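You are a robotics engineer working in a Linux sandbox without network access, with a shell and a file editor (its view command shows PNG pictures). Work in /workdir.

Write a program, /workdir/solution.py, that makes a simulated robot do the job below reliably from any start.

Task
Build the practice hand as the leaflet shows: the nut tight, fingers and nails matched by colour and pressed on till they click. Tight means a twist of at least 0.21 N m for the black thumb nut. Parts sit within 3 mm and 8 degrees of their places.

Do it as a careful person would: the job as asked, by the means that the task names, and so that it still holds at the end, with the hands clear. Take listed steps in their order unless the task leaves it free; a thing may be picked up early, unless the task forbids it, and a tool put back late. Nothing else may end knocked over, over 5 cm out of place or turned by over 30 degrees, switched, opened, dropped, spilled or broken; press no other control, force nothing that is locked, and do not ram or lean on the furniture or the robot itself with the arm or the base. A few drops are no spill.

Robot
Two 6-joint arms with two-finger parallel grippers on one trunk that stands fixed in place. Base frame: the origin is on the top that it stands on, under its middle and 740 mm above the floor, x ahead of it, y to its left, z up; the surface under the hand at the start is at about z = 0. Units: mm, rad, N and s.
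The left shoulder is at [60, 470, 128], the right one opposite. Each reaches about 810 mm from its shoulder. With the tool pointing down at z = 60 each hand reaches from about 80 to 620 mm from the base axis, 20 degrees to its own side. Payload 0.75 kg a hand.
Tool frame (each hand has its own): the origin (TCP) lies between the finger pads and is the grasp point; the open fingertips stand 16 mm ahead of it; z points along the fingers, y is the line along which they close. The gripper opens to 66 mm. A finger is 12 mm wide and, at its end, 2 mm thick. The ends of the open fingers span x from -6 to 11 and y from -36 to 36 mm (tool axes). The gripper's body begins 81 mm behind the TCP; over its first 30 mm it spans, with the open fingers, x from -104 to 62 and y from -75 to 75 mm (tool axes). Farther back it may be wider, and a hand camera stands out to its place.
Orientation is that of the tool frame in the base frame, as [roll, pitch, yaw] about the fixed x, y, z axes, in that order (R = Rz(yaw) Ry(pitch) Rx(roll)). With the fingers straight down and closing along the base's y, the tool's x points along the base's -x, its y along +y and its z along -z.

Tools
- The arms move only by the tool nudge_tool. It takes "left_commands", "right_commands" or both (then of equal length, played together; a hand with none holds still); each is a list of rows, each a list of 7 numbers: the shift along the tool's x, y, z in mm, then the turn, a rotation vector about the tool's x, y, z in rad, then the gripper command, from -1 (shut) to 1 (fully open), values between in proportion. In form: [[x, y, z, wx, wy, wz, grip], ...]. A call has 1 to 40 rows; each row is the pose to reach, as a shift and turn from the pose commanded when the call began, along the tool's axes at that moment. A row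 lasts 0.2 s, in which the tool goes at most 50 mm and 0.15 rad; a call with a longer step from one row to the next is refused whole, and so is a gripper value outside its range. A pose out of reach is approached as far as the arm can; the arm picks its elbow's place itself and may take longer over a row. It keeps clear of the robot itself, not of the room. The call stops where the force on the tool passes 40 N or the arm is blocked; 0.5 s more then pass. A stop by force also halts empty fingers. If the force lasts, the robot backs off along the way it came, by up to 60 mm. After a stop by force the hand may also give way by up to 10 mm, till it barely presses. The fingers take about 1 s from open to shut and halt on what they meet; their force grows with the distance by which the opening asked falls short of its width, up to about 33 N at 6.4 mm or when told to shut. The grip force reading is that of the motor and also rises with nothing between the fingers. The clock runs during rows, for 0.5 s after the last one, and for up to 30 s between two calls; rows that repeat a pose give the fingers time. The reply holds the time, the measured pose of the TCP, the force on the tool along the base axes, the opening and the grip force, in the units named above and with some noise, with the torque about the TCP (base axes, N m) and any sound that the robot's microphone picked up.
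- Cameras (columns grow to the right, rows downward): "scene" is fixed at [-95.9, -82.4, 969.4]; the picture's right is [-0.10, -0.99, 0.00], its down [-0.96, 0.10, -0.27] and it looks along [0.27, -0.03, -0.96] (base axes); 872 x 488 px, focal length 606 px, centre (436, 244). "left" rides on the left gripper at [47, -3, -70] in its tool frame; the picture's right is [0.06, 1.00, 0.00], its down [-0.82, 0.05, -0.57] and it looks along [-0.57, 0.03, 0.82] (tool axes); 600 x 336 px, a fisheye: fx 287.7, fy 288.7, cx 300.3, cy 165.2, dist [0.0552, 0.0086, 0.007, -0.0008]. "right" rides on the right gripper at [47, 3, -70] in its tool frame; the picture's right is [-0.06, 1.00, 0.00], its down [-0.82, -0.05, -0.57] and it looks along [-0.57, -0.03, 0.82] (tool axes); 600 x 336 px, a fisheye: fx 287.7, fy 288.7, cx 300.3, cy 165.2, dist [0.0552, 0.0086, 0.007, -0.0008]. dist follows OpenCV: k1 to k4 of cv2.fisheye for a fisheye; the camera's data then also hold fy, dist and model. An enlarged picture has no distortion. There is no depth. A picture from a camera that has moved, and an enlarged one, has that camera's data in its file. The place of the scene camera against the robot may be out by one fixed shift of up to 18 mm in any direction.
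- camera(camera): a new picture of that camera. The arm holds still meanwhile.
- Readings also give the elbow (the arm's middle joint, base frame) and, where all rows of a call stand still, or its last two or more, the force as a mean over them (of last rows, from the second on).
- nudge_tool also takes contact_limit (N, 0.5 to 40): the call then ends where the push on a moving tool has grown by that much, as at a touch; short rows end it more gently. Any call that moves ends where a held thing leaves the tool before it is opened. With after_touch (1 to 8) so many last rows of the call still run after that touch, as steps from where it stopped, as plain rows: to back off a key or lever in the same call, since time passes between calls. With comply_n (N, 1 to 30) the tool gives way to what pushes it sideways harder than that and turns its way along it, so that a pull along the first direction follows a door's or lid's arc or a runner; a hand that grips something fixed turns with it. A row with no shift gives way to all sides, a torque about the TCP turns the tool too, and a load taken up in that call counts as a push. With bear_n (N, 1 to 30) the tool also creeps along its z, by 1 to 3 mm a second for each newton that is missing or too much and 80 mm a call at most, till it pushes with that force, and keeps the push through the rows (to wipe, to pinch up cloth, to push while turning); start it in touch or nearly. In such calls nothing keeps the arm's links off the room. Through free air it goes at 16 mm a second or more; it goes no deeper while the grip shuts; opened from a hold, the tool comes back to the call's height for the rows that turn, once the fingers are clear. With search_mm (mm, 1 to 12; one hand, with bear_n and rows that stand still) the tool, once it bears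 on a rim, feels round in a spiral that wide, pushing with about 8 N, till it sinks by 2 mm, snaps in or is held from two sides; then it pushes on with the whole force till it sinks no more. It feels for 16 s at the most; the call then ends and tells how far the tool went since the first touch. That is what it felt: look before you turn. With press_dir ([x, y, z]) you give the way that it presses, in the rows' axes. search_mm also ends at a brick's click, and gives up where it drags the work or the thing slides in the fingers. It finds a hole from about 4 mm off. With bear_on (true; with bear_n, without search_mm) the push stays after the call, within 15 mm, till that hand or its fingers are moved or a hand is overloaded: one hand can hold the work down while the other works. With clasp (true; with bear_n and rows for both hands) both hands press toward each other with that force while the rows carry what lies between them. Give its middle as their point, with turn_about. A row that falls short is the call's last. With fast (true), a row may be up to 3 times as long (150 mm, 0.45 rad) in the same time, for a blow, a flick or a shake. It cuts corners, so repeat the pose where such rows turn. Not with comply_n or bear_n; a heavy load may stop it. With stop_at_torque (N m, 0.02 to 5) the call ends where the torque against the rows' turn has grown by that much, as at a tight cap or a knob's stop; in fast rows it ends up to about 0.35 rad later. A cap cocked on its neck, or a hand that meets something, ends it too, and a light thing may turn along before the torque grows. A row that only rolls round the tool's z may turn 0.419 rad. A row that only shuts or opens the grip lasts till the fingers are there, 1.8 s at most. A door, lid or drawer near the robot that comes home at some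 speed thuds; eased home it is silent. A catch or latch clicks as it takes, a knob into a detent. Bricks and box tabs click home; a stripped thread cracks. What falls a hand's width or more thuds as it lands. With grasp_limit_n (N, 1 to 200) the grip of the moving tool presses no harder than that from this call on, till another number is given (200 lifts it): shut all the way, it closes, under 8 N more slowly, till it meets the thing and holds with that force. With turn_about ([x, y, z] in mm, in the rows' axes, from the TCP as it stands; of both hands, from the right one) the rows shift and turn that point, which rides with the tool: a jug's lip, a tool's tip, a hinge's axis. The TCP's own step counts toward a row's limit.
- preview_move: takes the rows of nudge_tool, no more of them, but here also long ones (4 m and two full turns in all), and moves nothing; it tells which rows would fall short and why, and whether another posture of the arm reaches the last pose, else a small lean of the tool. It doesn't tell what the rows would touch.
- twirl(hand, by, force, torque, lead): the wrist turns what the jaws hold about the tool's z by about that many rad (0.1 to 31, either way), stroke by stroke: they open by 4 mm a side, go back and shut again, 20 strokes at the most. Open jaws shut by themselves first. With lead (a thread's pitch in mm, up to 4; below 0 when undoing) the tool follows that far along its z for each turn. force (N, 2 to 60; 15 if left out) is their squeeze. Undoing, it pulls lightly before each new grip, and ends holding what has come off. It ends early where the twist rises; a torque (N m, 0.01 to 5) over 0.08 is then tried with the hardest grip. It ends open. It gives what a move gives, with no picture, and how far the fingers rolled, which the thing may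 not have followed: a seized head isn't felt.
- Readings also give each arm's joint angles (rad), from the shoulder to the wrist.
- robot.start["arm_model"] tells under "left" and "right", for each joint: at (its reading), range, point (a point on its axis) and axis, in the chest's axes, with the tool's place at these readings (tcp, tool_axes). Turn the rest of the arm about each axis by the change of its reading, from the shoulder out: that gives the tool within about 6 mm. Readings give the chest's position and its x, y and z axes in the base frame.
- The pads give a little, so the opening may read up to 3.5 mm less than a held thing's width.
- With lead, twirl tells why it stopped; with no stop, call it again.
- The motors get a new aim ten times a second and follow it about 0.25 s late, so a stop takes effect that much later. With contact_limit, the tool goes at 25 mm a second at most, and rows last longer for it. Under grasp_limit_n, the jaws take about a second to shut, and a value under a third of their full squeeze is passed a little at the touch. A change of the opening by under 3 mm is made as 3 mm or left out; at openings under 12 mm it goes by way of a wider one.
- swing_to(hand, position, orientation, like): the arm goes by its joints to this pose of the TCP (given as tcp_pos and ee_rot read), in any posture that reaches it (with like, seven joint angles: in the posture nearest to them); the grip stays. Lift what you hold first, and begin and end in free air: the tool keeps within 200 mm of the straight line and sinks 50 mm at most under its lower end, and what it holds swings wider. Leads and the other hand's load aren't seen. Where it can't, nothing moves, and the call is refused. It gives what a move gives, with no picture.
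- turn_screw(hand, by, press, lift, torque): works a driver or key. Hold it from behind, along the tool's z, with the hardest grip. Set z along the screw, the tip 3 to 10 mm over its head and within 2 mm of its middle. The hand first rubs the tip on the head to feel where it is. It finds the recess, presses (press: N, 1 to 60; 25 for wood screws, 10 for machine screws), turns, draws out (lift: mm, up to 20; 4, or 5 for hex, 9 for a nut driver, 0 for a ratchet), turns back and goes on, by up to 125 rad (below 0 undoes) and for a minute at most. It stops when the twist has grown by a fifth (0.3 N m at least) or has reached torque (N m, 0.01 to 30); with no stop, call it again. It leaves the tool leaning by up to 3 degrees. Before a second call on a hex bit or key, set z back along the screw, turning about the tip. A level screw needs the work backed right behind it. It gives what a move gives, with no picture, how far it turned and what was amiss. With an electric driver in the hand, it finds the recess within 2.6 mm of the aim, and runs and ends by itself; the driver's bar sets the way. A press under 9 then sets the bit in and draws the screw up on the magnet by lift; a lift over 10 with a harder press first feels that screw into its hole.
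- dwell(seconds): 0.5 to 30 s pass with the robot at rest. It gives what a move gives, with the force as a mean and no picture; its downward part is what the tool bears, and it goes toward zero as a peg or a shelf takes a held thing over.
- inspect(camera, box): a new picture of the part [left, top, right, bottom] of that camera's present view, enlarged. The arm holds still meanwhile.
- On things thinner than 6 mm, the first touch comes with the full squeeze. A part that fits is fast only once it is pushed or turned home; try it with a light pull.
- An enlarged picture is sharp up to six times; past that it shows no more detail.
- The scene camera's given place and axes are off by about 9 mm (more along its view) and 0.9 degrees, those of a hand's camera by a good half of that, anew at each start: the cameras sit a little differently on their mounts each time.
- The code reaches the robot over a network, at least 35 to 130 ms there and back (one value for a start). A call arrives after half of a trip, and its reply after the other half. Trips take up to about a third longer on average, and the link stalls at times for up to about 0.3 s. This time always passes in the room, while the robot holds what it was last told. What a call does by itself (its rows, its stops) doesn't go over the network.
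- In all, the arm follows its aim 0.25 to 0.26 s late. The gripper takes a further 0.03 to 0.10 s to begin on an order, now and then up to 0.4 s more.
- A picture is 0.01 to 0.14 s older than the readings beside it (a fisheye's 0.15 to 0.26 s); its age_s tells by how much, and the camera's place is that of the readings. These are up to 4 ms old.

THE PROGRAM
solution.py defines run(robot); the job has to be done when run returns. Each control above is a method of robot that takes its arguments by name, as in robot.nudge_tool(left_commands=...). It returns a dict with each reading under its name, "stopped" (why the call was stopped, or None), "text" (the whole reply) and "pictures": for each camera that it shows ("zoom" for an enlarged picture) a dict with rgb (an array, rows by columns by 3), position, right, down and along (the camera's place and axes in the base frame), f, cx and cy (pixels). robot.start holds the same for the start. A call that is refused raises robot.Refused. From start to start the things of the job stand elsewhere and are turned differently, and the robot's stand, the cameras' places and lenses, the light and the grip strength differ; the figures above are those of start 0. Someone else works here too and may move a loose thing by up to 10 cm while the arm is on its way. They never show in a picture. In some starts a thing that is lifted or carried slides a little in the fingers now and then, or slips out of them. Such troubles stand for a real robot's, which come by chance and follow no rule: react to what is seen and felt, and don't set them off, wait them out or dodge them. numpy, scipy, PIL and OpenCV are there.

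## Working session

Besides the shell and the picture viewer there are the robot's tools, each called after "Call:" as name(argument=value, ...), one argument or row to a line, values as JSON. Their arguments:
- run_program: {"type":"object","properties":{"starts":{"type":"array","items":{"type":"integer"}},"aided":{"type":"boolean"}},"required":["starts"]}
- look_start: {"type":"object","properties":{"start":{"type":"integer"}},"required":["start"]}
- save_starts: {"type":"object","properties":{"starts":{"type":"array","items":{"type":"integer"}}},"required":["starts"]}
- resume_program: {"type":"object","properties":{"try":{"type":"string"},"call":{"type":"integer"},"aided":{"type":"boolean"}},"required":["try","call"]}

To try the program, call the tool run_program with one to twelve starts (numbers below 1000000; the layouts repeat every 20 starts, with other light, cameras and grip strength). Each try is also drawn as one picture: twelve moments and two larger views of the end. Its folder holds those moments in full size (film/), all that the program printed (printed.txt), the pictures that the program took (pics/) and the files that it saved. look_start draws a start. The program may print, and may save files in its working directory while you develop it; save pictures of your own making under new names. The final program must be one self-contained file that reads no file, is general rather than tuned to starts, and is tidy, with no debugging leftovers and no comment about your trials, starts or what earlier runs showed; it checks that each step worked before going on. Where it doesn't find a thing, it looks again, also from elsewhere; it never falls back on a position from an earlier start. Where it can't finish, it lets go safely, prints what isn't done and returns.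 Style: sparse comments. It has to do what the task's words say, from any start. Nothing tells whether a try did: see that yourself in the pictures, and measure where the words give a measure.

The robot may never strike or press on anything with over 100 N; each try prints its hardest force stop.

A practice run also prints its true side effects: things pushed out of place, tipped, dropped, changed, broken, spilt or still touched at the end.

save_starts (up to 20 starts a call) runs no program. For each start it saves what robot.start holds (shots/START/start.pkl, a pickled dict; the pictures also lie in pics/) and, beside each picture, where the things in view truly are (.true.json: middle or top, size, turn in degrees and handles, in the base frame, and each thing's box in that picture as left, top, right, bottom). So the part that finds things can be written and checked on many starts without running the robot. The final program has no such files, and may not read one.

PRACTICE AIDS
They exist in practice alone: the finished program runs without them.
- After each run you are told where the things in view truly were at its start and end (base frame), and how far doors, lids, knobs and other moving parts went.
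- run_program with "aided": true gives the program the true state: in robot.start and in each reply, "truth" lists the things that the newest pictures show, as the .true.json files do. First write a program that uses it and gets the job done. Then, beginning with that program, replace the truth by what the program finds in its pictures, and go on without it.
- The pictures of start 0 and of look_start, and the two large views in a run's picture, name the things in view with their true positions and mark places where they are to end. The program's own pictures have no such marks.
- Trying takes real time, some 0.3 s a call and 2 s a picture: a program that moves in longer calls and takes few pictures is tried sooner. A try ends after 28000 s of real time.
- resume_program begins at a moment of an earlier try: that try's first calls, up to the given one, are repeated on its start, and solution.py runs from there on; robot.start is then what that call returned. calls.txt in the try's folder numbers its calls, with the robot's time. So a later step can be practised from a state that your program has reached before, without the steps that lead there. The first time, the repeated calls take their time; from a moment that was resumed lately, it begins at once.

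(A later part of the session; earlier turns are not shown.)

```bash
cd /workdir/src; cat find.py
```

```text
# ---------------------------------------------------------------- finding things

GOOD, FAIR, POOR = .6, .48, .35


def outline_probes(view, feats, T, gap, most=90):
    S = sample_edges(view, feats, T, 1.5)
    S = S[np.abs(S[:, 6:9]).sum(1) > 0]
    S = S[np.isfinite(view.colours(apply(T, S[:, :3]))[:, 0])]
    S = S[::len(S) // most + 1]
    out = gap * unit(np.cross(S[:, 3:6], S[:, :3] - (inv(T) @ view.cam)[:3, 3]))
    return np.c_[S[:, :3] - out, S[:, :3] + out, S[:, 6:9], np.zeros(len(S)), 1 / np.sqrt(S[:, 10])]


def refind(view, feats, T, sigma, pivot=(0, 0, 0), match=Fit.share, gap=1.5):
    """Fits a thing known to be near T; where that matches badly, from other starting poses too."""
    best = fit(view, feats, T, sigma, min(max(sigma[:2]) * 1.3, 3), pivot=pivot)
    if match(best) < .85:
        rows = outline_probes(view, feats, T, gap)
        if len(rows) > 8:
            poses = T @ scatter(sigma, 3000, pivot)
            for k in best_poses(view, rows, poses, 3, 2 * gap):
                U = polish(view, rows, poses[k], np.multiply(sigma, .3), pivot)
                best = max(best, fit(view, feats, U, sigma, 1.5, T, pivot), key=match)
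    return best


def levelled(T, about):
    return pose(rz(yaw_of(T)), apply(T, about) - rz(yaw_of(T)) @ about)


def fit_lying(view, part, T, reach=2.5):
    """Fits a part that lies free; it counts as level unless a tilt explains the picture better."""
    loose = fit(view, part.features, T, (8, 8, 5, 7, 7, 10), reach, pivot=part.middle)
    if tilt_of(loose.T) > 25 * DEG and part.match(loose) > GOOD:
        return loose
    level = fit(view, part.features, levelled(loose.T, part.middle), (8, 8, 3, .4, .4, 10), 2, pivot=part.middle)
    tilted = tilt_of(loose.T) > 3 * DEG and loose.count() > 1.06 * level.count()
    return loose if tilted or part.match(loose) > part.match(level) + .1 else level


def colour_at(view, P):
    rgb = np.exp(view.colours(P)) - 12
    rgb = rgb[np.isfinite(rgb[:, 0])]
    hue = np.angle((rgb @ np.exp(2j * np.pi / 3 * np.arange(3))).sum())
    return min(HUES, key=lambda c: abs(wrap(HUES[c] * DEG - hue)))


def footprint(part, T):
    """Discs, as (middle, radius), that cover a part."""
    length, width, _ = np.ptp(part.hull, axis=0) / 2
    return [(apply(T, part.middle + [x, 0, 0]), width + 4) for x in np.linspace(-1, 1, 7) * (length - width)]


def clear_of(P, discs):
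    return np.all([np.ones(len(P), bool)] + [np.linalg.norm((P - middle)[:, :2], axis=1) > r for middle, r in discs], 0)


def search(view, part, area, floor, avoid=()):
    """The best match of a part within area (x0, x1, y0, y1) and clear of the discs to avoid, or None."""
    yaws = np.arange(0, part.period or 1e-3, min(2.2 / part.size, 10 * DEG))
    tilts = [np.eye(3)]
    if part in FINGERS or part in ROLLED.values():
        tilts += [ry(a * DEG) for a in (-21, -11, 11, 21)]
    if part is NUT:
        tilts += [rotv(36 * DEG * d) for d in ring(0, 0, 0, 1, 12)]
    if part in NAILS and floor != NAIL_STAND:
        tilts += [ry(20 * DEG)]
    turns = np.array([rz(a) @ R for a in yaws for R in tilts])
    poses, most = [], max(int((area[1] - area[0]) / 14), 3)
    for point, radius, tone in part.marks:
        spots = round_spots(view, area, floor + point[2], radius, tone)
        for spot in spots[clear_of(spots, avoid)][:most]:
            T = np.tile(np.eye(4), (len(turns), 1, 1))
            T[:, :3, :3], T[:, :3, 3] = turns, spot - turns @ point
            poses.append(T)
    if not poses:
        return None
    poses = np.concatenate(poses)
    poses = poses[clear_of(poses[:, :3, :3] @ part.middle + poses[:, :3, 3], avoid)]
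    best, best_score = None, 0
    for n, k in enumerate(best_poses(view, part.probes, poses, 14, 8) if len(poses) else ()):
        if n > 3 and best and part.match(best) > .75:
            break
        T = polish(view, part.probes, poses[k], (1.2, 1.2, 2, 2.5, 2.5, 80 / part.size), part.middle)
        if contrast(view, part.probes, T[None])[0] < .8 * best_score:
            continue
        for roll in ROLLS[1:] if part in ROLLED.values() else ROLLS[:1]:
            result = fit_lying(view, part, T @ roll)
            score, match = contrast(view, part.probes, (result.T @ inv(roll))[None])[0], part.match(result)
            if match > .45 and score > .2 and score * match > best_score \
                    and (not part.colour or colour_at(view, apply(result.T, ring(*part.marks[0][0], 2.5, 12))) == part.colour):
                best, best_score = result, score * match
    return best


def search_leaning(view, seat):
    """The best match of a washer that has missed its seat and leans on the stud, or None."""
    kind, found = ROLLED[WASHER], []
    poses = np.array([seat @ spun(a) @ pose(ry(t), (4 + 21 * np.cos(t), y, 0)) @ shift(-11)
                      for a in range(0, 360, 8) for t in np.arange(40, 91, 5) * DEG for y in range(-6, 7, 2)])
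    for k in best_poses(view, kind.probes, poses, 6, 4):
        T = polish(view, kind.probes, poses[k], (1.2, 1.2, 1.2, 4, 4, 4), kind.middle)
        result = fit(view, kind.features, T, (2, 2, 2, 5, 5, .1), 1.5, pivot=kind.middle)
        if result.share() > GOOD and contrast(view, kind.probes, result.T[None])[0] > .45:
            found.append(result)
    return max(found, key=Fit.share, default=None)


def search_plate(view, poses):
    found = []
    for k in best_poses(view, PLATE.probes, poses, 4, 15):
        T = polish(view, PLATE.probes, poses[k], (5, 5, 5, 1.5, 1.5, 2), PLATE.middle)
        found.append(fit(view, PLATE.features, T, (20, 20, 20, 4, 4, 5), 7, pivot=PLATE.middle))
        if PLATE.match(found[-1]) > .8:
            break
    return max(found, key=PLATE.match)


def ball(point, radius):
    return np.asarray(point, float) + radius * np.vstack([np.eye(3), -np.eye(3), ring(0, 0, 0, 1, 4, np.pi / 4)])


def around(part, T, margin):
    return (apply(T, part.hull)[:, None] + ball((0, 0, 0), margin)).reshape(-1, 3)


def calibrate_camera(arm):
    """Finds where the hand's camera truly sits, from the outline of the jaws."""
    view = arm.look(apply(arm.tool, np.vstack([ball((0, s * (arm.width / 2 + 3), 8), 20) for s in (-1, 1)])))
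    view, feats = View(view.pictures, arm.given_mount), jaws(arm.width)
    rows = outline_probes(view, feats, np.eye(4), 1.)
    grid = np.mgrid[-16:16.1:1, -16:16.1:1, -16:16.1:4].reshape(3, -1).T
    poses = np.array([shift(*d) for d in grid @ arm.given_mount[:3, :3].T])
    best = max((fit(view, feats, poses[k], (10, 10, 10, .3, .3, .3), 1.5, pivot=TIP)
                for k in best_poses(view, rows, poses, 3, 2)), key=Fit.count)
    if min(best.share("jaw-1"), best.share("jaw1")) < .75:
        return False
    arm.mount = inv(best.T) @ arm.given_mount
    return True


def calibrate_joints(arm, sightings, mount):
    """Fits the joints' zero errors and the arm's place to (motor angles, true camera pose) pairs; gives the misfit."""
    sigma = np.r_[25, 25, 1, np.multiply([.1, .1, 4, .01, 3, 3, 3, 3, 3], DEG), .1, .1, .1, np.full(3, .2 * DEG)]

    def model(x):
        x = x * sigma
        return arm.shoulder @ twist(x[:6]), x[6:12], twist(x[12:]) @ mount

    def misfit(x):
        base, offset, cam = model(x)
        errors = [untwist(cam @ inv(seen) @ base @ forward(q + offset)) for q, seen in sightings]
        return np.r_[np.ravel(errors / np.repeat([.7, .12 * DEG], 3)), x]

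    result = least_squares(misfit, np.zeros(18), loss="soft_l1", f_scale=2)
    arm.base, arm.offset, arm.mount = model(result.x)
    return np.abs(result.fun[:-18]).max()
```

```bash
cd /workdir/src; sed -n 1,380p job.py
```

```text
# ---------------------------------------------------------------- the job

STATIONS = {"right": ((-90, -70, 170, 50, -15), (-110, -170, 110, 90, 0), (-130, -10, 120, -10, -10),
                      (-20, -50, 125, 100, 0), (-170, -90, 130, 30, 0), (-100, -40, 150, -60, -15)),
            "left": ((-90, 100, 170, -60, -15), (-170, 170, 110, -50, 0), (-30, 170, 120, -120, 0),
                     (-60, 50, 130, 0, 20), (-110, 120, 140, -90, 10), (-120, 70, 150, 0, -15))}
PECKS = np.array([(0, 0), (0, 0), (1, 0), (-1, 0), (0, 1), (0, -1), (0, 0), (2, 0), (-2, 0), (1, 1), (-1, -1), (1, -1), (-1, 1)])
STROKE, TIGHT = 2.9, .21
TABLE = (-20, 440, -450, 420)
JAW_POINTS = [(x + k * dx, y + k * dy, 16 - 10 * k) for x, dx in ((-2.7, -3.6), (2.8, 0), (8.4, 1.7))
              for y, dy in ((0, 1), (1.6, 4.5)) for k in (0, .5, 1, 2, 3)] + [(x, 42, -32) for x in (-23, 26)]
BODY_POINTS = [(x, s * y, z) for s in (-1, 1) for x, y, z in
               ((-40, 75, -81), (30, 75, -81), (-104, 25, -81), (-104, 25, -125), (-70, 25, -81), (66, 22, -58), (70, 22, -100))]


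def floor_of(part):
    return NAIL_STAND if part in NAILS else WASHER_RAIL if part is WASHER else BOARD_TOP


def roll_of(part, T):
    """How far a finger or the washer has rolled over; 0 where it is the right way up."""
    if part is WASHER and tilt_of(T) > 35 * DEG:
        return tilt_of(T)
    return np.arctan2(T[2, 1], T[2, 2]) if part in FINGERS and tilt_of(T) > 55 * DEG else 0


def grips(part, T):
    """Ways to hold a part that lies at T in the plate's frame: the tool's pose in its frame, the turn that it
    gets on its seat, and a cost. At a lean of -25 degrees the camera looks straight down on the fingertips."""
    back, steep, roll = np.pi, -25 * DEG, roll_of(part, T)
    raised = abs(T[2, 3] - WASHER_RAIL) < 4 and T[1, 3] > 105
    if roll and part is WASHER:
        return [(inv(T) @ down(*apply(T, part.middle) - [0, 0, 4], np.arctan2(-T[1, 2], -T[0, 2])), 0, 0)]
    if roll:
        return [(turned(rx(np.sign(roll) * a * DEG - roll), AXIS) @ down(20, 0, AXIS[2], side), 0, -a / 60)
                for a in (-10, 0, 12, 24) for side in (0, back)]
    if part is BLOCK:
        return [(spun(a) @ down(0, 0, 8, back, lean), a, lean - steep) for a in (0, 180) for lean in (steep, 0)]
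    if part is PALM:
        return [(down(9, 0, 6, back, lean), 0, lean - steep) for lean in (steep, 0)]
    if part is WASHER:
        ways = [(down(0, 0, .3, back, steep), 0)] if raised else \
            [(down(x, 0, overhang(a * DEG) - .8, back, a * DEG), -a / 40) for x, a in ((0, -3), (2.5, -10))]
        return [(spun(a) @ grip, -a, cost + raised * abs(a) / 300) for grip, cost in ways for a in range(-180, 180, 30)]
    if part is NUT:
        return [(spun(a) @ down(0, 0, 6.5, 0, steep), b - a, 0) for a in range(15, 360, 30) for b in (120, 150, 180)]
    leans = [(a * DEG, side) for a in (-24, -12, 0, 12, 24) for side in (0, back)]
    if part in FINGERS:
        return [(down(12, 0, 8.5, side, lean), 0, .08 * side + .3 * abs(lean)) for lean, side in leans]
    return [(down(np.interp(lean * np.cos(side), (-.2, 0, .2), (-2, 0, 4)), 0, overhang(lean) - .7, side, lean),
             0, .08 * (back - side) + .8 * abs(lean)) for lean, side in leans]


class Job:
    """at: where the plate and the loose parts are; built: where the fitted parts are on the plate."""

    def __init__(self, robot):
        self.robot = robot
        self.arms = self.left, self.right = Arm(robot, "left"), Arm(robot, "right")
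        self.scene_lens = robot.start["pictures"]["scene"]
        self.scene_cam = camera_pose(self.scene_lens)
        self.at, self.built, self.dropped, self.todo = {}, {PLATE: np.eye(4)}, set(), list(ORDER)
        self.busy = self.left

    def build(self):
        for part in list(self.todo):
            try:
                if part.parent in self.built and self.put_on(part) and (part is not NUT or self.screw_down(self.right)):
                    self.todo.remove(part)
                    self.mend(part)
            except Trouble as trouble:
                print(f"Left out: {trouble}.")
            if part in self.todo and not part.colour:
                return
        if not self.todo:
            self.straighten()

    def get_ready(self):
        for _ in range(4):
            try:
                seen = self.find_plate()
                self.scene_cam = self.at[PLATE] @ inv(seen) @ self.scene_cam
                if all(self.calibrate(arm) for arm in self.arms):
                    view = self.overview()
                    return [self.spot(view, part, TABLE, [floor_of(part), BOARD_TOP]) for part in ORDER]
            except Trouble as trouble:
                print(f"Once more: {trouble}.")
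        raise Trouble("the cameras could not make out the jaws and the plate")

    def finish(self):
        for arm in self.arms * 2:
            try:
                self.put_back(arm)
                arm.jaws_to(max(arm.width, 36))
                self.park(arm)
            except (Trouble, self.robot.Refused) as trouble:
                print(f"While clearing away: {trouble}.")

    # ------------------------------------------------------------ looking

    def scene(self, *areas):
        c, pictures = self.scene_lens, []
        size = np.array(c["rgb"].shape[1::-1])
        for x0, x1, y0, y1 in areas:
            X = apply(inv(self.scene_cam), [[x, y, 15] for x in (x0, x1) for y in (y0, y1)])
            p = np.clip(X[:, :2] / X[:, 2:] * c["f"] + [c["cx"], c["cy"]], 0, size)
            if np.ptp(p, axis=0).min() > 10:
                box = [int(k) for k in (*p.min(0), *p.max(0))]
                pictures.append(Picture(self.robot.inspect(camera="scene", box=box)["pictures"]["zoom"]))
        return View(pictures, self.scene_cam)

    def overview(self):
        self.park(*self.arms)
        return self.scene(*[(x, x + 265, y, y + 470) for x in (-30, 205) for y in (-470, -40)])

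    def close_up(self, plate):
        x, y = apply(plate, PLATE.middle)[:2]
        return self.scene((x - 135, x + 135, y - 120, y + 120))

    def find_plate(self):
        """Sets the plate where the scene camera's rays meet the board; gives its pose as that camera sees it."""
        grid = np.mgrid[130:360:8, -160:130:8, -40:41:4].reshape(3, -1).T
        poses = np.array([flat(x, y, 0, a * DEG) @ shift(84.5) for x, y, a in grid])
        self.park(*self.arms)
        for margin in (0, 40, 80):
            found = search_plate(self.scene((40 - margin, 460, -330 - margin, 290 + margin)), poses)
            if found.share("edge") > .4:
                break
        else:
            raise Trouble("the plate was not found")
        seen = fit(self.close_up(found.T), self.assembly(), found.T, (20, 20, 20, .7, .7, 5), 3,
                   levelled(found.T, PLATE.middle), PLATE.middle).T
        eye, middle = self.scene_cam[:3, 3], apply(seen, PLATE.middle)
        middle = eye + (middle - eye) * (PLATE.middle[2] - eye[2]) / (middle[2] - eye[2])
        self.at[PLATE] = flat(*middle, yaw_of(seen)) @ shift(*-PLATE.middle)
        return seen

    def calibrate(self, arm):
        """Looks at the plate from several sides to learn where the readings truly put the hand."""
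        plate, sightings, mount, misfit = self.at[PLATE], [], None, np.inf
        arm.jaws_to(30)
        for x, y, z, yaw, lean in STATIONS[arm.name]:
            arm.move(plate @ down(x, y, z, yaw * DEG, lean * DEG))
            if mount is None:
                if not calibrate_camera(arm):
                    continue
                mount = arm.mount
            view = arm.look(around(PLATE, plate, 8 if sightings else 45))
            errors = scatter((4, 4, 4, 1, 1, 1), 500) if sightings else scatter((16, 16, 14, 4, 4, 3), 8000)
            found = search_plate(view, view.cam @ errors @ inv(view.cam) @ plate)
            if PLATE.match(found) > GOOD and found.count() > 100:
                sightings.append((arm.q, plate @ inv(found.T) @ view.cam))
                misfit = calibrate_joints(arm, sightings, mount)
            if len(sightings) == 4:
                break
        self.park(arm)
        return len(sightings) > 2 and misfit < 10

    def spot(self, view, part, area, floors, avoid=(), rolled=False):
        """Searches a view for the part, lying at one height after another."""
        kind, best, enough = ROLLED.get(part) if rolled else part, None, GOOD
        others = [disc for p, T in self.places(part, PLATE).items() for disc in footprint(p, T)
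                  if rolled or p in FINGERS and part in FINGERS and p in self.built]
        for k, floor in enumerate(floors if kind else ()):
            if all(abs(floor - other) > 4 for other in floors[:k]):
                found = search(view, kind, area, floor, others + list(avoid))
                if found and kind.match(found) > enough:
                    best, enough = found, kind.match(found)
            if best and (enough > .85 or part not in self.dropped):
                break
        if best:
            self.at[part] = best.T
        return bool(best)

    def look_for(self, arm, part):
        """Looks with the hand's camera where the part is thought to be, from two sides if need be."""
        T, margin, views = self.at[part], 45 if part in self.dropped else 14, []
        (x, y, z), r = apply(T, part.middle), part.size + margin
        area = (x - r, x + r, y - r, y + r)
        floors = [z - part.middle[2], floor_of(part), BOARD_TOP, 0, PLATE_TOP] + [30, 42, 54, 62] * (part in self.dropped)
        over = shift(z=60) @ T @ self.choose_grip(arm, part)[1]
        for stand in (over, over @ shift(-45, 0, -25)):
            self.travel(arm, stand, 110)
            views.append(arm.look(around(part, T, margin)).behind([(self.assembly(), self.at[PLATE])]))
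            if self.spot(views[-1], part, area, floors):
                return True
        for view in views * (part is WASHER):
            found = search_leaning(view, self.at[PLATE] @ part.home)
            if found:
                self.at[part] = found.T
                return True
        return any(self.spot(view, part, area, floors[:5], rolled=True) for view in views)

    def sweep(self, part):
        """Views of the table, from above and then from each hand, with the area and the heights to search."""
        yield self.overview(), TABLE, [floor_of(part), BOARD_TOP]
        for arm in self.arms[::-1] if part.colour else self.arms:
            self.park(self.other(arm))
            for x, y in ((x, y * arm.side) for y in (290, 170, 50) for x in (145, 320)):
                self.travel(arm, down(x, y, 150, -arm.side * np.pi / 2, -25 * DEG), 150)
                view = arm.look(ball((x, y, 10), 120))
                yield view, (x - 115, x + 115, y - 90, y + 90), [floor_of(part), BOARD_TOP, PLATE_TOP, 54]

    def locate(self, part, avoid):
        return any(self.spot(view, part, area, floors, avoid, rolled)
                   for view, area, floors in self.sweep(part) for rolled in (False, True))

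    def sight(self, arm, spot, size=22, extra=None):
        """Measures the assembly round a spot of it, and the part in the jaws; extra is one more (part, place) on it."""
        size += 28 * (arm.load in NAILS)
        for _ in range(3):
            plate = self.at[PLATE]
            near = [(arm.load, arm.tool @ arm.held)] if arm.load else [(extra[0], plate @ extra[1])] if extra else []
            view = arm.look(*[around(p, T, 5) for p, T in near], ball(apply(plate, spot), size), wide=True)
            if arm.load:
                self.in_hand(arm, view, 1)
                view, near = view.behind([(arm.load.features, arm.tool @ arm.held)]), []
            past, feats = view.behind([(p.features, T) for p, T in near]), self.assembly(hand_only=NUT not in self.todo)
            found = refind(past, feats, plate, (2, 2, 1.5, .4, .4, .6), spot)
            if found.share() < .55:
                farther = refind(past, feats, plate, (7, 7, 2, .4, .4, 3), spot, gap=4)
                found = farther if farther.share() > found.share() + .03 else found
            if found.share() > FAIR or found.share() > POOR and found.share("dot", "slot", "peg", "hole") > .7:
                self.at[PLATE] = found.T
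                return view
            stand = shift(z=25) @ inv(plate) @ arm.tool
            self.find_plate()
            self.travel(arm, self.at[PLATE] @ stand, 130)
        raise Trouble("the hand on the plate was not recognised")

    def in_hand(self, arm, view, sigma):
        for s in (sigma, 4):
            found = refind(view, arm.load.features, arm.tool @ arm.held, np.repeat([s, 2 * s], 3), apply(inv(arm.held), TIP))
            if found.share() > GOOD:
                break
        if found.share() < POOR:
            raise Trouble(f"the {arm.load.name} has shifted in the jaws")
        arm.held = inv(arm.tool) @ found.T

    def check_hold(self, arm):
        part = arm.load
        slid = norm(apply(inv(arm.held), TIP) - apply(arm.grasp, TIP))
        if tilt_of(arm.grasp @ arm.held) > (22 if part in NAILS else 13) * DEG or slid > 3 + part.size / 18 + 2 * (part in NAILS):
            raise Trouble(f"the {part.name} has shifted in the jaws")

    def places(self, *apart):
        known = {**self.at, **{p: self.at[PLATE] @ T for p, T in self.built.items()}}
        return {p: T for p, T in known.items() if p not in apart}

    def things(self, *apart):
        return [(p.features, T) for p, T in self.places(*apart).items()]

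    def assembly(self, hand_only=False):
        """The palm can swivel a little on the plate, so fingers and nails are placed by the hand only."""
        return [f.moved(T) for p, T in self.built.items() if p is not PLATE or not hand_only for f in p.features]

    # ------------------------------------------------------------ moving

    def other(self, arm):
        return self.left if arm is self.right else self.right

    def park(self, *arms):
        for arm in arms:
            rest = down(310, 420 * arm.side, 230)
            if norm(arm.tip - apply(rest, TIP)) > 30:
                self.travel(arm, rest, 130)

    def travel(self, arm, T, height):
        """Up, across with the fingertips at least at height, and down to T."""
        a, b = arm.tip, apply(T, TIP)
        if norm((a - b)[:2]) < 15 and norm(logr(arm.tool[:3, :3].T @ T[:3, :3])) < .25:
            return arm.move(T)
        if a[2] < height - 3:
            arm.lift(height - a[2])
        arm.resync()
        arm.move(*[shift(z=height - b[2]) @ T] * int(b[2] < height - 3), T)

    def descend(self, arm, T):
        """Down on T in ever smaller steps, so as not to pass it; stops at a touch."""
        arm.settle(shift(z=5) @ T, within=.7)
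        free = arm.force[2]
        for _ in range(12):
            height = arm.miss(T)[1]
            if height < .7 or arm.force[2] > free + 6 or not arm.creep(max(.7 * height, 1)):
                break
        arm.rest()

    def room(self, arm, T, width, *apart):
        """Clearance of the gripper at T: 1 is ample, 0 is touching."""
        tips = [(x, s * (width / 2 + y), z) for s in (-1, 1) for x, y, z in JAW_POINTS]
        P = apply(T, np.vstack([tips, BODY_POINTS]))
        back = arm.shoulder @ inv(arm.base)
        x, y, z = apply(back, P).T
        foot = max(395, *(apply(back @ U, p.hull)[:, 0].max() + 16 for p, U in self.places().items()))
        leaflet, pole, bases = (foot + .66 * z - x) / 1.2, np.hypot(x, y), np.hypot(x - 60, np.abs(y) - 470)
        gap = np.min([leaflet, pole - np.where(z < 30, 55, 35), bases - np.where(z < 35, 125, 90)], axis=0)
        gap[len(tips):] = np.minimum(gap[len(tips):], P[len(tips):, 2] - BOARD_TOP)
        for feats, U in self.things(*apart):
            local = apply(inv(U), P)
            for f in feats:
                if f.solid:
                    gap = np.minimum(gap, (local @ f.planes[:, :3].T + f.planes[:, 3]).max(1))
        return min(gap[:len(tips)].min() / 4, gap[len(tips):].min() / 20, 1)

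    # ------------------------------------------------------------ picking up

    def choose_grip(self, arm, part):
        """The way to hold the part with the most reach and room at both ends, as (worth, grip, turn on the seat)."""
        def worth(grip, turn, cost):
            T, goal = self.at[part] @ grip, self.at[PLATE] @ self.home(part, turn) @ grip
            good = min(arm.margin(T, .22) / .12, arm.margin(shift(z=60) @ T, .22) / .12, self.room(arm, T, part.opening, part))
            if not roll_of(part, self.at[part]):
                good = min(good, arm.margin(goal) / .12, arm.margin(shift(z=max(35, part.rise + 15)) @ goal) / .12,
                           self.room(arm, goal, part.opening, *self.at) + .5)
            return good - cost - .3 * tilt_of(T @ DOWN) - .005 * abs(arm.solve(T)[5] - arm.q[5])
        ways = [(worth(*way), *way[:2]) for way in grips(part, inv(self.at[PLATE]) @ self.at[part])]
        ways.sort(key=lambda way: -way[0])
        return next((way for way in ways[:12] if way[0] < -1 or arm.fits(self.at[part] @ way[1])), ways[0])

    def fetch(self, part):
        """Finds the part and takes it up with the arm that suits; gives the turn that it is to get on its seat."""
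        empty, misses = [], 0
        for _ in range(12):
            if part not in self.at and not self.locate(part, empty):
                if not empty:
                    raise Trouble(f"the {part.name} was not found")
                empty = []
                continue
            usual = self.right if part.colour else self.left
            arm = self.busy = max(self.arms, key=lambda arm: self.choose_grip(arm, part)[0] + .5 * (arm is usual))
            self.park(self.other(arm))
            arm.jaws_to(part.opening, 15 if part is WASHER else 200)
            if misses > 2 or not self.look_for(arm, part):
                empty.append((apply(self.at.pop(part), part.middle), 6))
                misses = 0
                continue
            worth, grip, turn = self.choose_grip(arm, part)
            if worth < -1.5 or not self.pick(arm, part, grip):
                misses += 1
            elif roll_of(part, self.at[part]):
                self.roll_over(arm, part)
            else:
                self.in_hand(arm, arm.look(around(part, arm.tool @ arm.held, 4)), 1.5)
                self.check_hold(arm)
                return turn
        raise Trouble(f"the {part.name} could not be picked up")

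    def pick(self, arm, part, grip):
        kind = ROLLED[part] if roll_of(part, self.at[part]) else part
        self.travel(arm, shift(z=16) @ self.at[part] @ grip, self.at[part][2, 3] + 60)
        view = arm.look(around(part, self.at[part], 3)).behind([(self.assembly(), self.at[PLATE])])
        found = refind(view, kind.features, self.at[part], (1.5, 1.5, 1.5, .4, .4, 1.5), part.middle, kind.match)
        if kind.match(found) < (GOOD if kind is part else POOR):
            return False
        self.at[part] = found.T
        self.descend(arm, arm.pose_at(arm.solve(found.T @ grip)))
        arm.jaws_to(0)
        if not -4.5 < arm.width - kind.width < 2.5:
            self.release(arm, part, part.opening)
            return False
        arm.load, arm.grasp, arm.clicked = part, grip, False
        arm.held = twist(untwist(inv(arm.tool) @ found.T @ grip) * [1, 0, 1, 0, 1, 0]) @ inv(grip)
        arm.lift(25, 10)
        return True

    def roll_over(self, arm, part):
        """Sets a part that lay on its side or back down with the tool tilted, so that it drops a quarter turn on."""
        def worth(place):
            T = place @ tilted
            free = min(norm((U[:3, 3] - apply(place, part.middle))[:2]) - p.size for p, U in self.places(part).items())
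            return min(arm.margin(T) / .2, arm.margin(shift(z=90) @ T) / .2, self.room(arm, T, part.opening, part), free / 50)
        way, tilted = 0, down(0, 0, 8, 0, -25 * DEG)
        if part in FINGERS:
            way = -np.sign(roll_of(part, self.at[part]))
            tilted = shift(z=1.5) @ turned(rx(way * 46 * DEG), AXIS) @ down(20, 0, AXIS[2], np.pi * (arm.grasp[0, 0] > 0))
        place = max((self.at[PLATE] @ flat(x, s * y, BOARD_TOP, a * DEG) @ shift(*-part.middle[:2]) for x in range(-160, 30, 30)
                     for y in (150, 180, 210, 240) for s in (-1, 1) for a in range(0, 360, 45)), key=worth)
        self.travel(arm, shift(z=16) @ place @ tilted, 130)
        self.descend(arm, place @ tilted)
        arm.load, self.at[part] = None, place
```

```bash
cd /workdir/src; sed -n 381,704p job.py; cat dbg.py
```

```text
        self.dropped.add(part)
        arm.jaws_to(arm.width + 6)
        arm.move(*(place @ shift(0, -way * y, z) @ tilted for y, z in ((12, 4), (20, 50))), speed=6, free=False)

    def put_back(self, arm):
        """Sets the held part down where it lay, as level as the room there allows; tells whether it got there."""
        part, arrived = arm.load, True
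        if not part:
            return True
        for share in (1, .7, .4, 0):
            T = self.at[part] @ arm.grasp @ twist(share * untwist(inv(arm.held @ arm.grasp)))
            T = shift(z=apply(self.at[part], part.hull)[:, 2].min() - apply(T @ arm.held, part.hull)[:, 2].min()) @ T
            if arm.margin(T) > 0 and self.room(arm, T, part.width, part) > .3:
                break
        try:
            self.travel(arm, shift(z=16) @ T, 112)
            self.descend(arm, T)
        except Trouble as trouble:
            print(f"On the way back: {trouble}.")
            arrived = False
        self.dropped.add(part)
        self.release(arm, part)
        return arrived

    def release(self, arm, part, opening=None):
        arm.load = None
        arm.jaws_to(opening or part.leeway)
        arm.lift(28 if part.colour else max(35, STUD_TOP + 20 - arm.tip[2]))

    # ------------------------------------------------------------ putting on

    def home(self, part, turn=0):
        return self.built[part.parent] @ part.home @ spun(turn)

    def put_on(self, part):
        """Fits a part, taking it up anew where it slips or will not go on; tells whether it is fast."""
        for _ in range(9):
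            turn = 0
            try:
                turn = self.fetch(part)
                if part.colour:
                    self.measure_parent(self.busy, part)
                self.insert(self.busy, part, self.home(part, turn))
                self.busy.rest()
            except Slip as slip:
                print(f"Once more: {slip}.")
            except Trouble as trouble:
                if part not in self.at:
                    raise
                print(f"Once more: {trouble}.")
                if self.put_back(self.busy):
                    continue
            arm, home = self.busy, self.home(part, turn)
            T = arm.tool @ arm.held
            over = norm((T - self.at[PLATE] @ home)[:2, 3]) < (4 if part.colour else 20)
            self.release(arm, part)
            if over and self.secure(arm, part, home):
                return arm.clicked or not part.colour
            self.dropped.add(part)
            self.at[part] = levelled(T, part.middle) if over else flat(*T[:2, 3], floor_of(part), yaw_of(T))
        raise Trouble(f"the {part.name} could not be fitted")

    def measure_parent(self, arm, part):
        """Measures the peg or slot from beside it, where the held part leaves it in sight."""
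        parent = part.parent
        beside = self.at[PLATE] @ self.home(part) @ shift(18, 0, 22) @ inv(arm.held)
        self.travel(arm, beside, 100)
        arm.settle(beside, within=3)
        view = self.sight(arm, self.home(part)[:3, 3])
        found = refind(view.behind(self.things(parent, part)), parent.features, self.at[PLATE] @ self.built[parent],
                       (.7, .7, .3, .3, .3, .5), part.home[:3, 3])
        if found.share() > FAIR:
            self.built[parent] = inv(self.at[PLATE]) @ found.T

    def insert(self, arm, part, home):
        """Lines the part up and lowers it; where it catches, it is lifted and tried a little aside."""
        mouth = home[:3, 3] if part.colour else np.array([0, 0, STUD_TOP])
        nose_up = turned(ry(-2 * DEG * (part in NAILS)), (0, 0, -part.rise))
        height, aside = part.rise, 4 * (part in FINGERS) * (self.at[PLATE] @ home)[:2, 0]  # away from the palm's edge
        for peck in PECKS * (.45 if part.colour else .8):
            for clear in (3.5, None) if part.colour else (12, 5.5, None):
                self.check_hold(arm)
                seat = self.at[PLATE] @ home @ shift(*peck) @ nose_up @ inv(arm.held)
                point = apply(arm.held, (0, 0, -part.rise) if part in NAILS else apply(inv(home), (*mouth[:2], home[2, 3])))
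                if arm.margin(shift(z=height) @ seat) < -.02:
                    raise Trouble(f"the {part.name} is held askew")
                if clear == 12:
                    self.travel(arm, shift(z=height + clear) @ seat, 112)
                if clear:
                    arm.settle(shift(*aside / 2, height + clear) @ seat, point, max(clear / 4, 1), aside)
                    self.sight(arm, mouth)
            if part.colour:
                if self.plug(arm, seat, point, home, aside):
                    return
            else:
                arm.settle(shift(z=height + 5.5) @ seat, point, .45)
                left = self.lower(arm, seat, point, 4 if part is WASHER else 2)
                if left < 2.2:
                    return
                height = min(arm.miss(seat, point)[1], part.rise)
        raise Trouble(f"the {part.name} would not go on")

    def lower(self, arm, seat, point, until):
        """Down the stud with a light push, wriggling where it catches; gives how far it stays over until."""
        stalls, last, trim, rise = 0, np.inf, np.zeros(2), arm.load.rise
        while True:
            miss = apply(arm.tool, point) - apply(seat, point)
            stalls = stalls + 1 if miss[2] > last - 1.5 else 0
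            if miss[2] < until + 2.2 * bool(stalls) or stalls > 4 * (miss[2] < rise - 3) or arm.adrift:
                return miss[2] - until
            trim, last = np.clip(trim - .5 * miss[:2], -3, 3), miss[2]
            T = shift(*trim, miss[2] - (7 if miss[2] > rise - 3 else 14 if stalls else 10)) @ seat
            wriggle = [turned(rz(1.5 * DEG * d[0]), apply(T, point)) @ shift(*d) @ T
                       for d in ring(0, 0, 0, min(stalls, 3), 6, stalls)] if stalls > 1 else []
            arm.sink(T, *wriggle, T)

    def plug(self, arm, seat, point, home, aside):
        """Sets a finger or nail down gently until it stands true, and works it in; tells whether it is well in."""
        rise, trim = arm.load.rise, np.zeros(2)
        for _ in range(6):
            arm.settle(shift(*trim, rise + 2.8) @ seat, point, .5, aside)
            arm.creep(arm.miss(seat, point)[1] - rise + 2)
            miss = apply(arm.tool, point) - apply(seat, point)
            if norm(miss[:2]) < .6 or miss[2] < rise - 1.8:
                break
            trim = np.clip(trim - .4 * miss[:2], -1, 1)
        for enough in (3, 1.2):
            for force in (5, 8, 11, 14, 17, 20, 23):
                height = arm.miss(seat, point)[1]
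                if height < enough or force > 12 and height > rise - .6 or arm.clicked or not arm.push(force, .024):
                    break
            arm.rest()
            if arm.clicked:
                return True
            self.sight(arm, home[:3, 3])
            x, y, z = (inv(self.at[PLATE] @ home) @ arm.tool @ arm.held)[:3, 3]
            if arm.clicked or z < rise - (1.4 if np.hypot(x, y) < .6 and force > 20 else 2.2):
                return True
            if z > rise - .8 or np.hypot(x, y) > 1.5:
                break
        return False

    def secure(self, arm, part, home):
        """Presses a finger or nail until it clicks, and tells whether the part sits in its place."""
        for force, back in ((28, .8), (31, 2), (31, -.5), (34, 1)):
            if not part.colour or arm.clicked:
                break
            self.mend(part)
            off = self.offset(arm, part, home @ shift(z=2))
            if off is None or norm(off[:2]) > 3:
                return False
            if part in FINGERS and abs(off[5]) > 1.5 * DEG:
                self.release(self.pinch(part, home), part)
            arm.clicked = self.press(part, home @ shift(-back * (part in NAILS)), force)
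        for _ in range(2):
            off = self.offset(arm, part, home)
            if part.colour or off is not None and norm(off[:2]) < 2.5 and off[2] < 2.8 and norm(off[3:5]) < 6 * DEG:
                self.built[part] = home if off is None else home @ flat(*off[:2], 0, off[5])
                return True
            arm.lift(20)
        return False

    def mend(self, near):
        """After a pop, presses the fitted fingers and nails, the likeliest first, until one clicks anew."""
        fitted = sorted((p for p in ORDER if p.colour and p not in self.todo),
                        key=lambda p: (p is not near.parent, norm((self.built[p] - self.home(near))[:2, 3])))
        for part in fitted + fitted[:1]:
            if self.left.clicks + self.right.clicks >= len(fitted):
                return
            if part in FINGERS:
                self.release(self.pinch(part, self.built[part]), part)
            self.press(part, self.built[part] @ shift(-1. * (part in NAILS)), 33)
        self.todo += fitted[:len(fitted) - self.left.clicks - self.right.clicks]

    def offset(self, arm, part, place):
        """How the part lies against a place on the plate, or None where it is not seen there."""
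        if norm(arm.tip - apply(self.at[PLATE] @ place, part.middle)) > 150:
            self.park(self.other(arm))
            self.travel(arm, self.at[PLATE] @ place @ shift(z=28) @ inv(arm.held), 110)
        view = self.sight(arm, apply(place, part.middle), 70, (part, place))
        T = self.at[PLATE] @ place
        found = refind(view.behind(self.things(part)), part.features, T, (1, 1, 2, 2, 2, 2), part.middle)
        return untwist(inv(T) @ found.T) if found.share() > FAIR else None

    def hover(self, part, place, ways):
        """Brings the open hand that suits best over one of these tool poses on a part; gives the arm and that pose."""
        def worth(way):
            arm, T = way[0], self.at[PLATE] @ way[1]
            reach = min(arm.margin(T), arm.margin(shift(z=35) @ T)) / .12
            room = self.room(arm, shift(z=14) @ T, part.leeway, part)
            return min(reach, room) + .1 * (arm is self.right) - .01 * abs(arm.solve(T)[5] - arm.q[5])
        arm, T = max(((arm, place @ way) for arm in self.arms for way in ways), key=worth)
        self.park(self.other(arm))
        arm.jaws_to(part.leeway, 200)
        self.travel(arm, self.at[PLATE] @ shift(z=20) @ T, 100)
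        self.sight(arm, place[:3, 3], 40, (part, place))
        return arm, self.at[PLATE] @ T

    def press(self, part, place, force):
        """Pushes on the part over its peg with the upright, shut jaws set across it; tells whether it clicked."""
        top = PAD_END + (14.5 if part in FINGERS else 6)
        arm, T = self.hover(part, place, [down(0, 0, top, a) for a in (-np.pi / 2, np.pi / 2)])
        arm.clicked = False
        arm.jaws_to(0)
        arm.settle(shift(z=7) @ T, within=.7)
        arm.creep(arm.miss(T)[1])
        for push in np.linspace(7, force, 8):
            if arm.clicked or arm.miss(T)[1] < -4 or not arm.push(push, .015):
                break
        arm.rest()
        arm.lift(32)
        arm.jaws_to(part.leeway)
        return arm.clicked

    def pinch(self, part, place):
        """Shuts the jaws on the palm or a finger, which squares one that has not clicked yet; gives the arm."""
        arm, T = self.hover(part, place, [down(11 * (part in FINGERS), 0, 9, side) for side in (0, np.pi)])
        self.descend(arm, T)
        arm.jaws_to(0)
        arm.rest()
        return arm

    def straighten(self):
        """The palm has play on its pins: twists it until the nails lie as near to their places as they can."""
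        for _ in range(4):
            self.park(*self.arms)
            skew, worst = self.measure_hand()
            if worst < 2 or abs(skew) < .3 * DEG:
                return
            arm, way = self.pinch(PALM, self.built[PALM]), np.sign(skew)
            for _ in range(24):
                arm.play([arm.aim + [0, 0, 0, 0, 0, .008 * way]] * 3)
                if abs(arm.torque[2]) > 1.7 or self.measure_hand()[0] * way < .25 * DEG:
                    break
            arm.rest()
            self.release(arm, PALM)

    def measure_hand(self):
        """The angle by which the nails as a whole are turned about the stud, and the most that one is off its place."""
        view, marks = self.close_up(self.at[PLATE]), []
        plate = refind(view.behind(self.things(PLATE)), PLATE.features, self.at[PLATE], (3, 3, 2, .2, .2, 2), PLATE.middle).T
        for finger, nail in zip(FINGERS, NAILS):
            place, middle = PALM.home @ finger.home, apply(nail.home, nail.middle)
            feats = finger.features + [f.moved(nail.home) for f in nail.features]
            found = refind(view, feats, plate @ place, (1.5, 2.5, .3, .2, .2, 3))
            if found.share() > FAIR:
                self.built[finger] = inv(plate) @ found.T
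                self.built[nail] = self.built[finger] @ nail.home
                marks.append((apply(inv(place) @ self.built[finger], middle)[1], norm(apply(place, middle)[:2])))
        aside, levers = np.transpose(marks or [(0, 1)])
        skew = min(np.linspace(-3, 3, 121) * DEG, key=lambda a: np.abs(aside - a * levers).max())
        self.built[PALM] = PALM.home @ pose(rz(skew))
        return skew, np.abs(aside).max()

    # ------------------------------------------------------------ the nut

    def screw_down(self, arm):
        """Runs the nut down its thread stroke by stroke; tells whether it came tight."""
        self.park(self.left)
        arm.jaws_to(NUT.opening, 200)
        self.travel(arm, self.at[PLATE] @ NUT.home @ down(0, 0, 30, 200 * DEG), 120)
        self.sight(arm, (0, 0, STUD_TOP), 70)
        friction, twists, stops = [], [], 0
        for _ in range(18):
            self.grip_nut(arm, -TIP[0] - .5)
            if arm.roll(STROKE, .1, PITCH * (STROKE - arm.q[5]) / 2 / np.pi, stop_at_torque=.12):
                friction.append(arm.torque[2])
                continue
            self.grip_nut(arm, -.7)
            stops += 1
            if self.built[NUT][2, 3] < NUT_SEAT + 2.5 or stops > 2:
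                twists.append(self.tighten(arm, np.clip(np.median(friction or [.1]), .03, .2)))
                if max(twists) > TIGHT + .07 or len(twists) > 2 and max(twists) > TIGHT + .02:
                    break
        self.release(arm, NUT)
        return max(twists, default=0) > TIGHT

    def grip_nut(self, arm, offset):
        """Takes the nut across two flats with the wrist wound back."""
        for _ in range(4):
            arm.jaws_to(NUT.opening)
            arm.resync()
            arm.roll(-STROKE, .4)
            nut = self.at[PLATE] @ self.built[NUT]
            found = refind(arm.look(around(NUT, nut, 5)), NUT.features, nut, (2, 2, 1.5, .5, .5, 12), NUT.middle)
            if found.share() < FAIR:
                arm.lift(max(STUD_TOP + 20 - arm.tip[2], 3))
                self.sight(arm, (0, 0, STUD_TOP), 70)
                continue
            nut = levelled(found.T, NUT.middle)
            self.at[PLATE] = shift(*(nut - self.at[PLATE])[:2, 3]) @ self.at[PLATE]
            self.built[NUT] = inv(self.at[PLATE]) @ nut
            turns = [arm.solve(nut @ spun(a) @ down(offset, 0, 7.5)) for a in range(15, 360, 30)]
            T = arm.pose_at(min(turns, key=lambda q: abs(q[5] + STROKE - .17)))
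            side, height = arm.miss(T)
            if side > .9 or abs(height) > 2:
                arm.settle(T, within=.6)
                arm.rest()
            else:
                arm.roll(arm.solve(T)[5], .1)
            arm.jaws_to(0)
            if abs(arm.width - NUT.width) < 3.5:
                return
        raise Trouble("the thumb nut could not be gripped on its stud")

    def tighten(self, arm, friction):
        """Twists on in small steps; gives the most that it held, less the wrist's own friction."""
        twists = [0.]
        while len(twists) < 26 and np.mean(twists[-2:]) < TIGHT + .13:
            arm.play([arm.aim + [0, 0, 0, 0, 0, .025]] * 3)
            twists.append(arm.torque[2] - friction)
        arm.roll(arm.q[5], .1)
        return np.convolve(twists, [.5, .5]).max()


def run(robot):
    job = Job(robot)
    try:
        job.get_ready()
        job.build()
    except Exception as trouble:
        print(f"Stopped: {trouble}.")
    job.finish()
    print(f"Not done: {', '.join(part.name for part in job.todo)}." if job.todo else "The practice hand is built.")


import pickle, time, os, traceback
class Rec:
    def __init__(s, robot):
        s.r, s.start, s.Refused, s.log, s.n = robot, robot.start, robot.Refused, [], 0
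        s.log.append(('start', {}, {k: v for k, v in robot.start.items() if k != 'pictures'}))
        s.log[0][2]['pictures'] = {k: {a: b for a, b in p.items() if a != 'rgb'} for k, p in robot.start['pictures'].items()}
        s.pics = 0; REC[:] = [s]
    def __getattr__(s, name):
        def call(**k):
            s.n += 1
            try: r = getattr(s.r, name)(**k)
            except s.Refused as e:
                note('REFUSED', s.n, name, str(e)[:200]); s.log.append((name, k, str(e))); raise
            o = {a: b for a, b in r.items() if a != 'pictures'}
            if r.get('pictures'):
                s.pics += 1
                o['pictures'] = {a: dict({c: d for c, d in p.items() if c != 'rgb'}, n=s.pics) for a, p in r['pictures'].items()}
            s.log.append((name, k, o))
            if r.get('stopped'): note('STOP', s.n, name, r['stopped'][:110])
            odd = [l for l in r['text'].split('\n') if name not in ('inspect', 'camera') and not 'every row' in l and not l.startswith(('t:', 'left_', 'right_', 'chest')) and 'joints allow' not in l and not l.startswith(('stops so far', 'stopped in row'))]
            if odd: note('  #', s.n, name, ' / '.join(odd)[:400])
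            return r
        return call
    def save(s): pickle.dump(s.log, open('log.pkl', 'wb'))
REC, T0 = [], time.time()
np.set_printoptions(precision=2, suppress=True, linewidth=200, legacy='1.25')
ALL = [PLATE] + ORDER; BY = {p.name: p for p in ALL}
def checkpoint(job, tag):
    n = job.robot.n + getattr(job, 'n0', 0)
    st = dict(arms={a.name: {k: v for k, v in vars(a).items() if k not in ('robot', 'lens', 'reply', 'load')} for a in job.arms},
              load={a.name: a.load and a.load.name for a in job.arms}, todo=[p.name for p in job.todo], dropped=[p.name for p in job.dropped],
              scene_cam=job.scene_cam, at={p.name: T for p, T in job.at.items()}, built={p.name: T for p, T in job.built.items()},
              scene_lens=dict(job.scene_lens), lens={a.name: {k: v for k, v in a.lens.items() if k != 'rgb'} for a in job.arms}, n=n)
    st['scene_lens']['rgb'] = st['scene_lens']['rgb'][:, :, :0]
    pickle.dump(st, open(f'st_{tag}.pkl', 'wb')); note(f'== {tag} call {n} cpu {time.process_time():.0f} wall {time.time() - T0:.0f}', *[a.bias for a in job.arms])
def restore(robot, path):
    st = pickle.load(open(path, 'rb'))
    robot.start = dict(robot.start, pictures=dict(st['lens'], scene=st['scene_lens']))
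    for a in st['arms']:
        if a + '_tcp_pos' not in robot.start:
            robot.start.update({k: v for k, v in robot.r.dwell(seconds=.5).items() if k != 'pictures'}); robot.n += 1
    job = Job(robot); job.n0 = st['n']; job.scene_cam = st['scene_cam']
    for a in job.arms: vars(a).update(st['arms'][a.name]); a.load = BY.get(st.get('load', {}).get(a.name))
    job.at = {BY[k]: v for k, v in st['at'].items()}; job.built = {BY[k]: v for k, v in st['built'].items()}
    job.todo = [BY[k] for k in st['todo']] if 'todo' in st else [p for p in ORDER if p not in job.built]
    job.dropped = {BY[k] for k in st.get('dropped', ())}
    return job
VIEWS = [0]
def show(view, things, tag):
    ims = []
    for pic in view.pictures[:3]:
        im = np.ascontiguousarray(np.clip(np.exp(pic.log) - 12, 0, 255).astype(np.uint8))
        for feats, T in things:
            S = sample_edges(view, feats, T, .4); p = pic.project(apply(inv(view.cam) @ T, S[:, :3]))
            for q in p[pic.shows(p, 0)]: cv2.circle(im, (int(q[0] * 16), int(q[1] * 16)), 16, (0, 255, 255), -1, cv2.LINE_AA, 4)
        ims.append(im)
    VIEWS[0] += 1; os.makedirs('ov', exist_ok=True)
    cv2.imwrite(f'ov/{VIEWS[0]:03d}_{tag.replace(" ", "_")}.jpg', np.hstack(ims)[:, :, ::-1], [1, 80]); return VIEWS[0]
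def u6(T): return untwist(T) / np.repeat([1, DEG], 3)
def note(*a): print(*a, file=open('notes.txt', 'a'))
_refind, _search = refind, search
def refind(view, feats, T, sigma, pivot=(0, 0, 0), *a, **k):
    r = _refind(view, feats, T, sigma, pivot, *a, **k)
    name = next((p.name for p in ALL + list(ROLLED.values()) if p.features is feats), 'asm'); n = show(view, [(feats, r.T)], name)
    note(f'  ov{n} {name} {r.share():.2f} d', u6(inv(T @ shift(*pivot)) @ r.T @ shift(*pivot)), ' '.join(f'{x} {r.count(x)}/{(r.names == x).sum()}' for x in dict.fromkeys(r.names)))
    return r
def search(view, part, area, floor, *a, **k):
    r = _search(view, part, area, floor, *a, **k)
    n = show(view, [(part.features, r.T)] if r else [], part.name) if view.pictures[0].size[0] == 600 else '-'
    col = r and part in FINGERS and colour_at(view, apply(r.T, ring(0, 0, 16.8, 2, 8)))
    note(f'  ov{n} search {part.name}{" rolled" * (part in ROLLED.values())} floor {floor:.0f}', r and (apply(r.T, part.middle), round(yaw_of(r.T) / DEG, 1), round(tilt_of(r.T) / DEG, 1), round(np.arctan2(r.T[2, 1], r.T[2, 2]) / DEG), round(part.match(r), 2), col))
    return r
def spy(cls, name, after, before=None):
    f = getattr(cls, name) if cls else globals()[name]
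    def g(*a, **k):
        n = REC[0].n
        if before: before(*a, **k)
        try: r = f(*a, **k)
        except Exception as e:
            if name in ('fetch', 'insert', 'measure_parent', 'get_ready', 'build'): note('EXC', name, repr(e), 'call', REC[0].n, 'tips', [x.tip for x in a[0].arms])
            if name in ('get_ready', 'build') and not isinstance(e, Trouble): print(traceback.format_exc()[-900:])
            raise
        if after: after(r, REC[0].n - n, *a, **k)
        return r
    setattr(cls, name, g) if cls else globals().update({name: g})
spy(Arm, 'settle', lambda ok, n, s, T, point=TIP, *a, **k: note('  settle', ok, n, np.array(s.miss(T, point)), logr(s.tool[:3, :3] @ T[:3, :3].T) / DEG, (s.slack * 1000).round().astype(int).tolist()))
spy(Arm, 'sink', lambda ok, n, s, *a, **k: note('    sink', s.tip, s.force, s.width))
spy(Job, 'lower', lambda r, n, s, arm, *a: note('  lower', round(r, 1), arm.force))
spy(Job, 'fetch', lambda r, n, s, part: note('picked', part.name, s.busy.name, 'width', s.busy.width, 'tip in part', apply(inv(s.busy.held), TIP), 'tilt', round(tilt_of(DOWN @ s.busy.held) / DEG, 1), 'camera x', round(inv(s.busy.held)[0, 0], 2)))
spy(Job, 'pick', lambda r, n, s, arm, part, grip: (not r or roll_of(part, s.at[part])) and note('pick', r, part.name, arm.width, 'roll', roll_of(part, s.at[part]) / DEG, 'tool tilt', tilt_of(arm.tool @ DOWN) / DEG))
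spy(Job, 'roll_over', lambda r, n, s, arm, part: note('rolled', part.name, u6(inv(s.at[PLATE]) @ s.at[part])))
spy(Job, 'measure_hand', lambda r, n, s: note('hand skew', round(r[0] / DEG, 2), 'worst', round(r[1], 1), np.array([apply(inv(PALM.home @ p.parent.home @ p.home) @ s.built[p], p.middle)[1] for p in NAILS]), 'torque', s.right.torque[2], s.left.torque[2]))
spy(Job, 'pinch', lambda r, n, s, part, place: note('pinched', part.name, r.name, r.width))
spy(Job, 'straighten', None, lambda s: checkpoint(s, 'straighten'))
spy(Job, 'descend', lambda r, n, s, arm, T: note('  descend', np.array(arm.miss(T))))
spy(Job, 'offset', lambda r, n, s, arm, part, *a: note('offset', part.name, r is not None and r / np.repeat([1, DEG], 3), 'clicked', arm.clicked))
spy(Job, 'press', lambda r, n, s, part, place, f: note('pressed', part.name, r, 'place', (s.at[PLATE] @ place)[:3, 3]))
spy(Arm, 'push', lambda ok, n, s, d, *a: note('    push', round(d, 1), s.tip, s.force, s.width))
spy(Job, 'plug', lambda r, n, s, arm, seat, point, home, *a: note('plug', r, u6(inv(s.at[PLATE] @ home) @ arm.tool @ arm.held)))
spy(Job, 'plug', None, lambda s, arm, seat, point, home, *a: CUR.update(seat=seat, point=point, R=(s.at[PLATE] @ home)[:3, :3]))
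CUR = {}
spy(Arm, 'creep', lambda ok, n, s, d: CUR and s.load and s.load.colour and note('  touch', CUR['R'].T @ (apply(s.tool, CUR['point']) - apply(CUR['seat'], CUR['point'])), s.force[2]))
spy(Job, 'grip_nut', lambda r, n, s, arm, o: note('  nut', u6(s.built[NUT])[2:5], arm.width, s.at[PLATE][:2, 3]))
spy(Job, 'tighten', lambda r, n, s, arm, f: note('tighten', r, 'friction', f, np.array([l[2]['right_torque'][2] for l in REC[0].log[-n:]])))
spy(Job, 'put_on', None, lambda s, part: checkpoint(s, part.name.replace(' ', '_')))
spy(Job, 'choose_grip', lambda r, n, s, arm, part: r[0] > -3 and note('  grip', arm.name, round(r[0], 2), u6(r[1])[:3], round(tilt_of(r[1] @ DOWN) / DEG), r[2]))
spy(Job, 'screw_down', None, lambda s, arm: checkpoint(s, 'screw'))
spy(Job, 'finish', None, lambda s: checkpoint(s, 'end'))
spy(Job, 'find_plate', lambda r, n, s: note('plate', u6(s.at[PLATE])))
spy(Job, 'put_back', None, lambda s, arm: arm.load and note('put_back', arm.load.name, u6(arm.grasp @ arm.held)))
spy(None, 'calibrate_joints', lambda r, n, arm, *a: note('  calibrated', arm.name, round(r, 1), arm.offset / DEG, arm.mount[:3, 3]))
for _n in ('insert', 'measure_parent', 'get_ready', 'build'): spy(Job, _n, None)
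_run = run
def run(robot):
    robot = Rec(robot)
    try: globals().get('test', _run)(robot)
    finally: robot.save()
```

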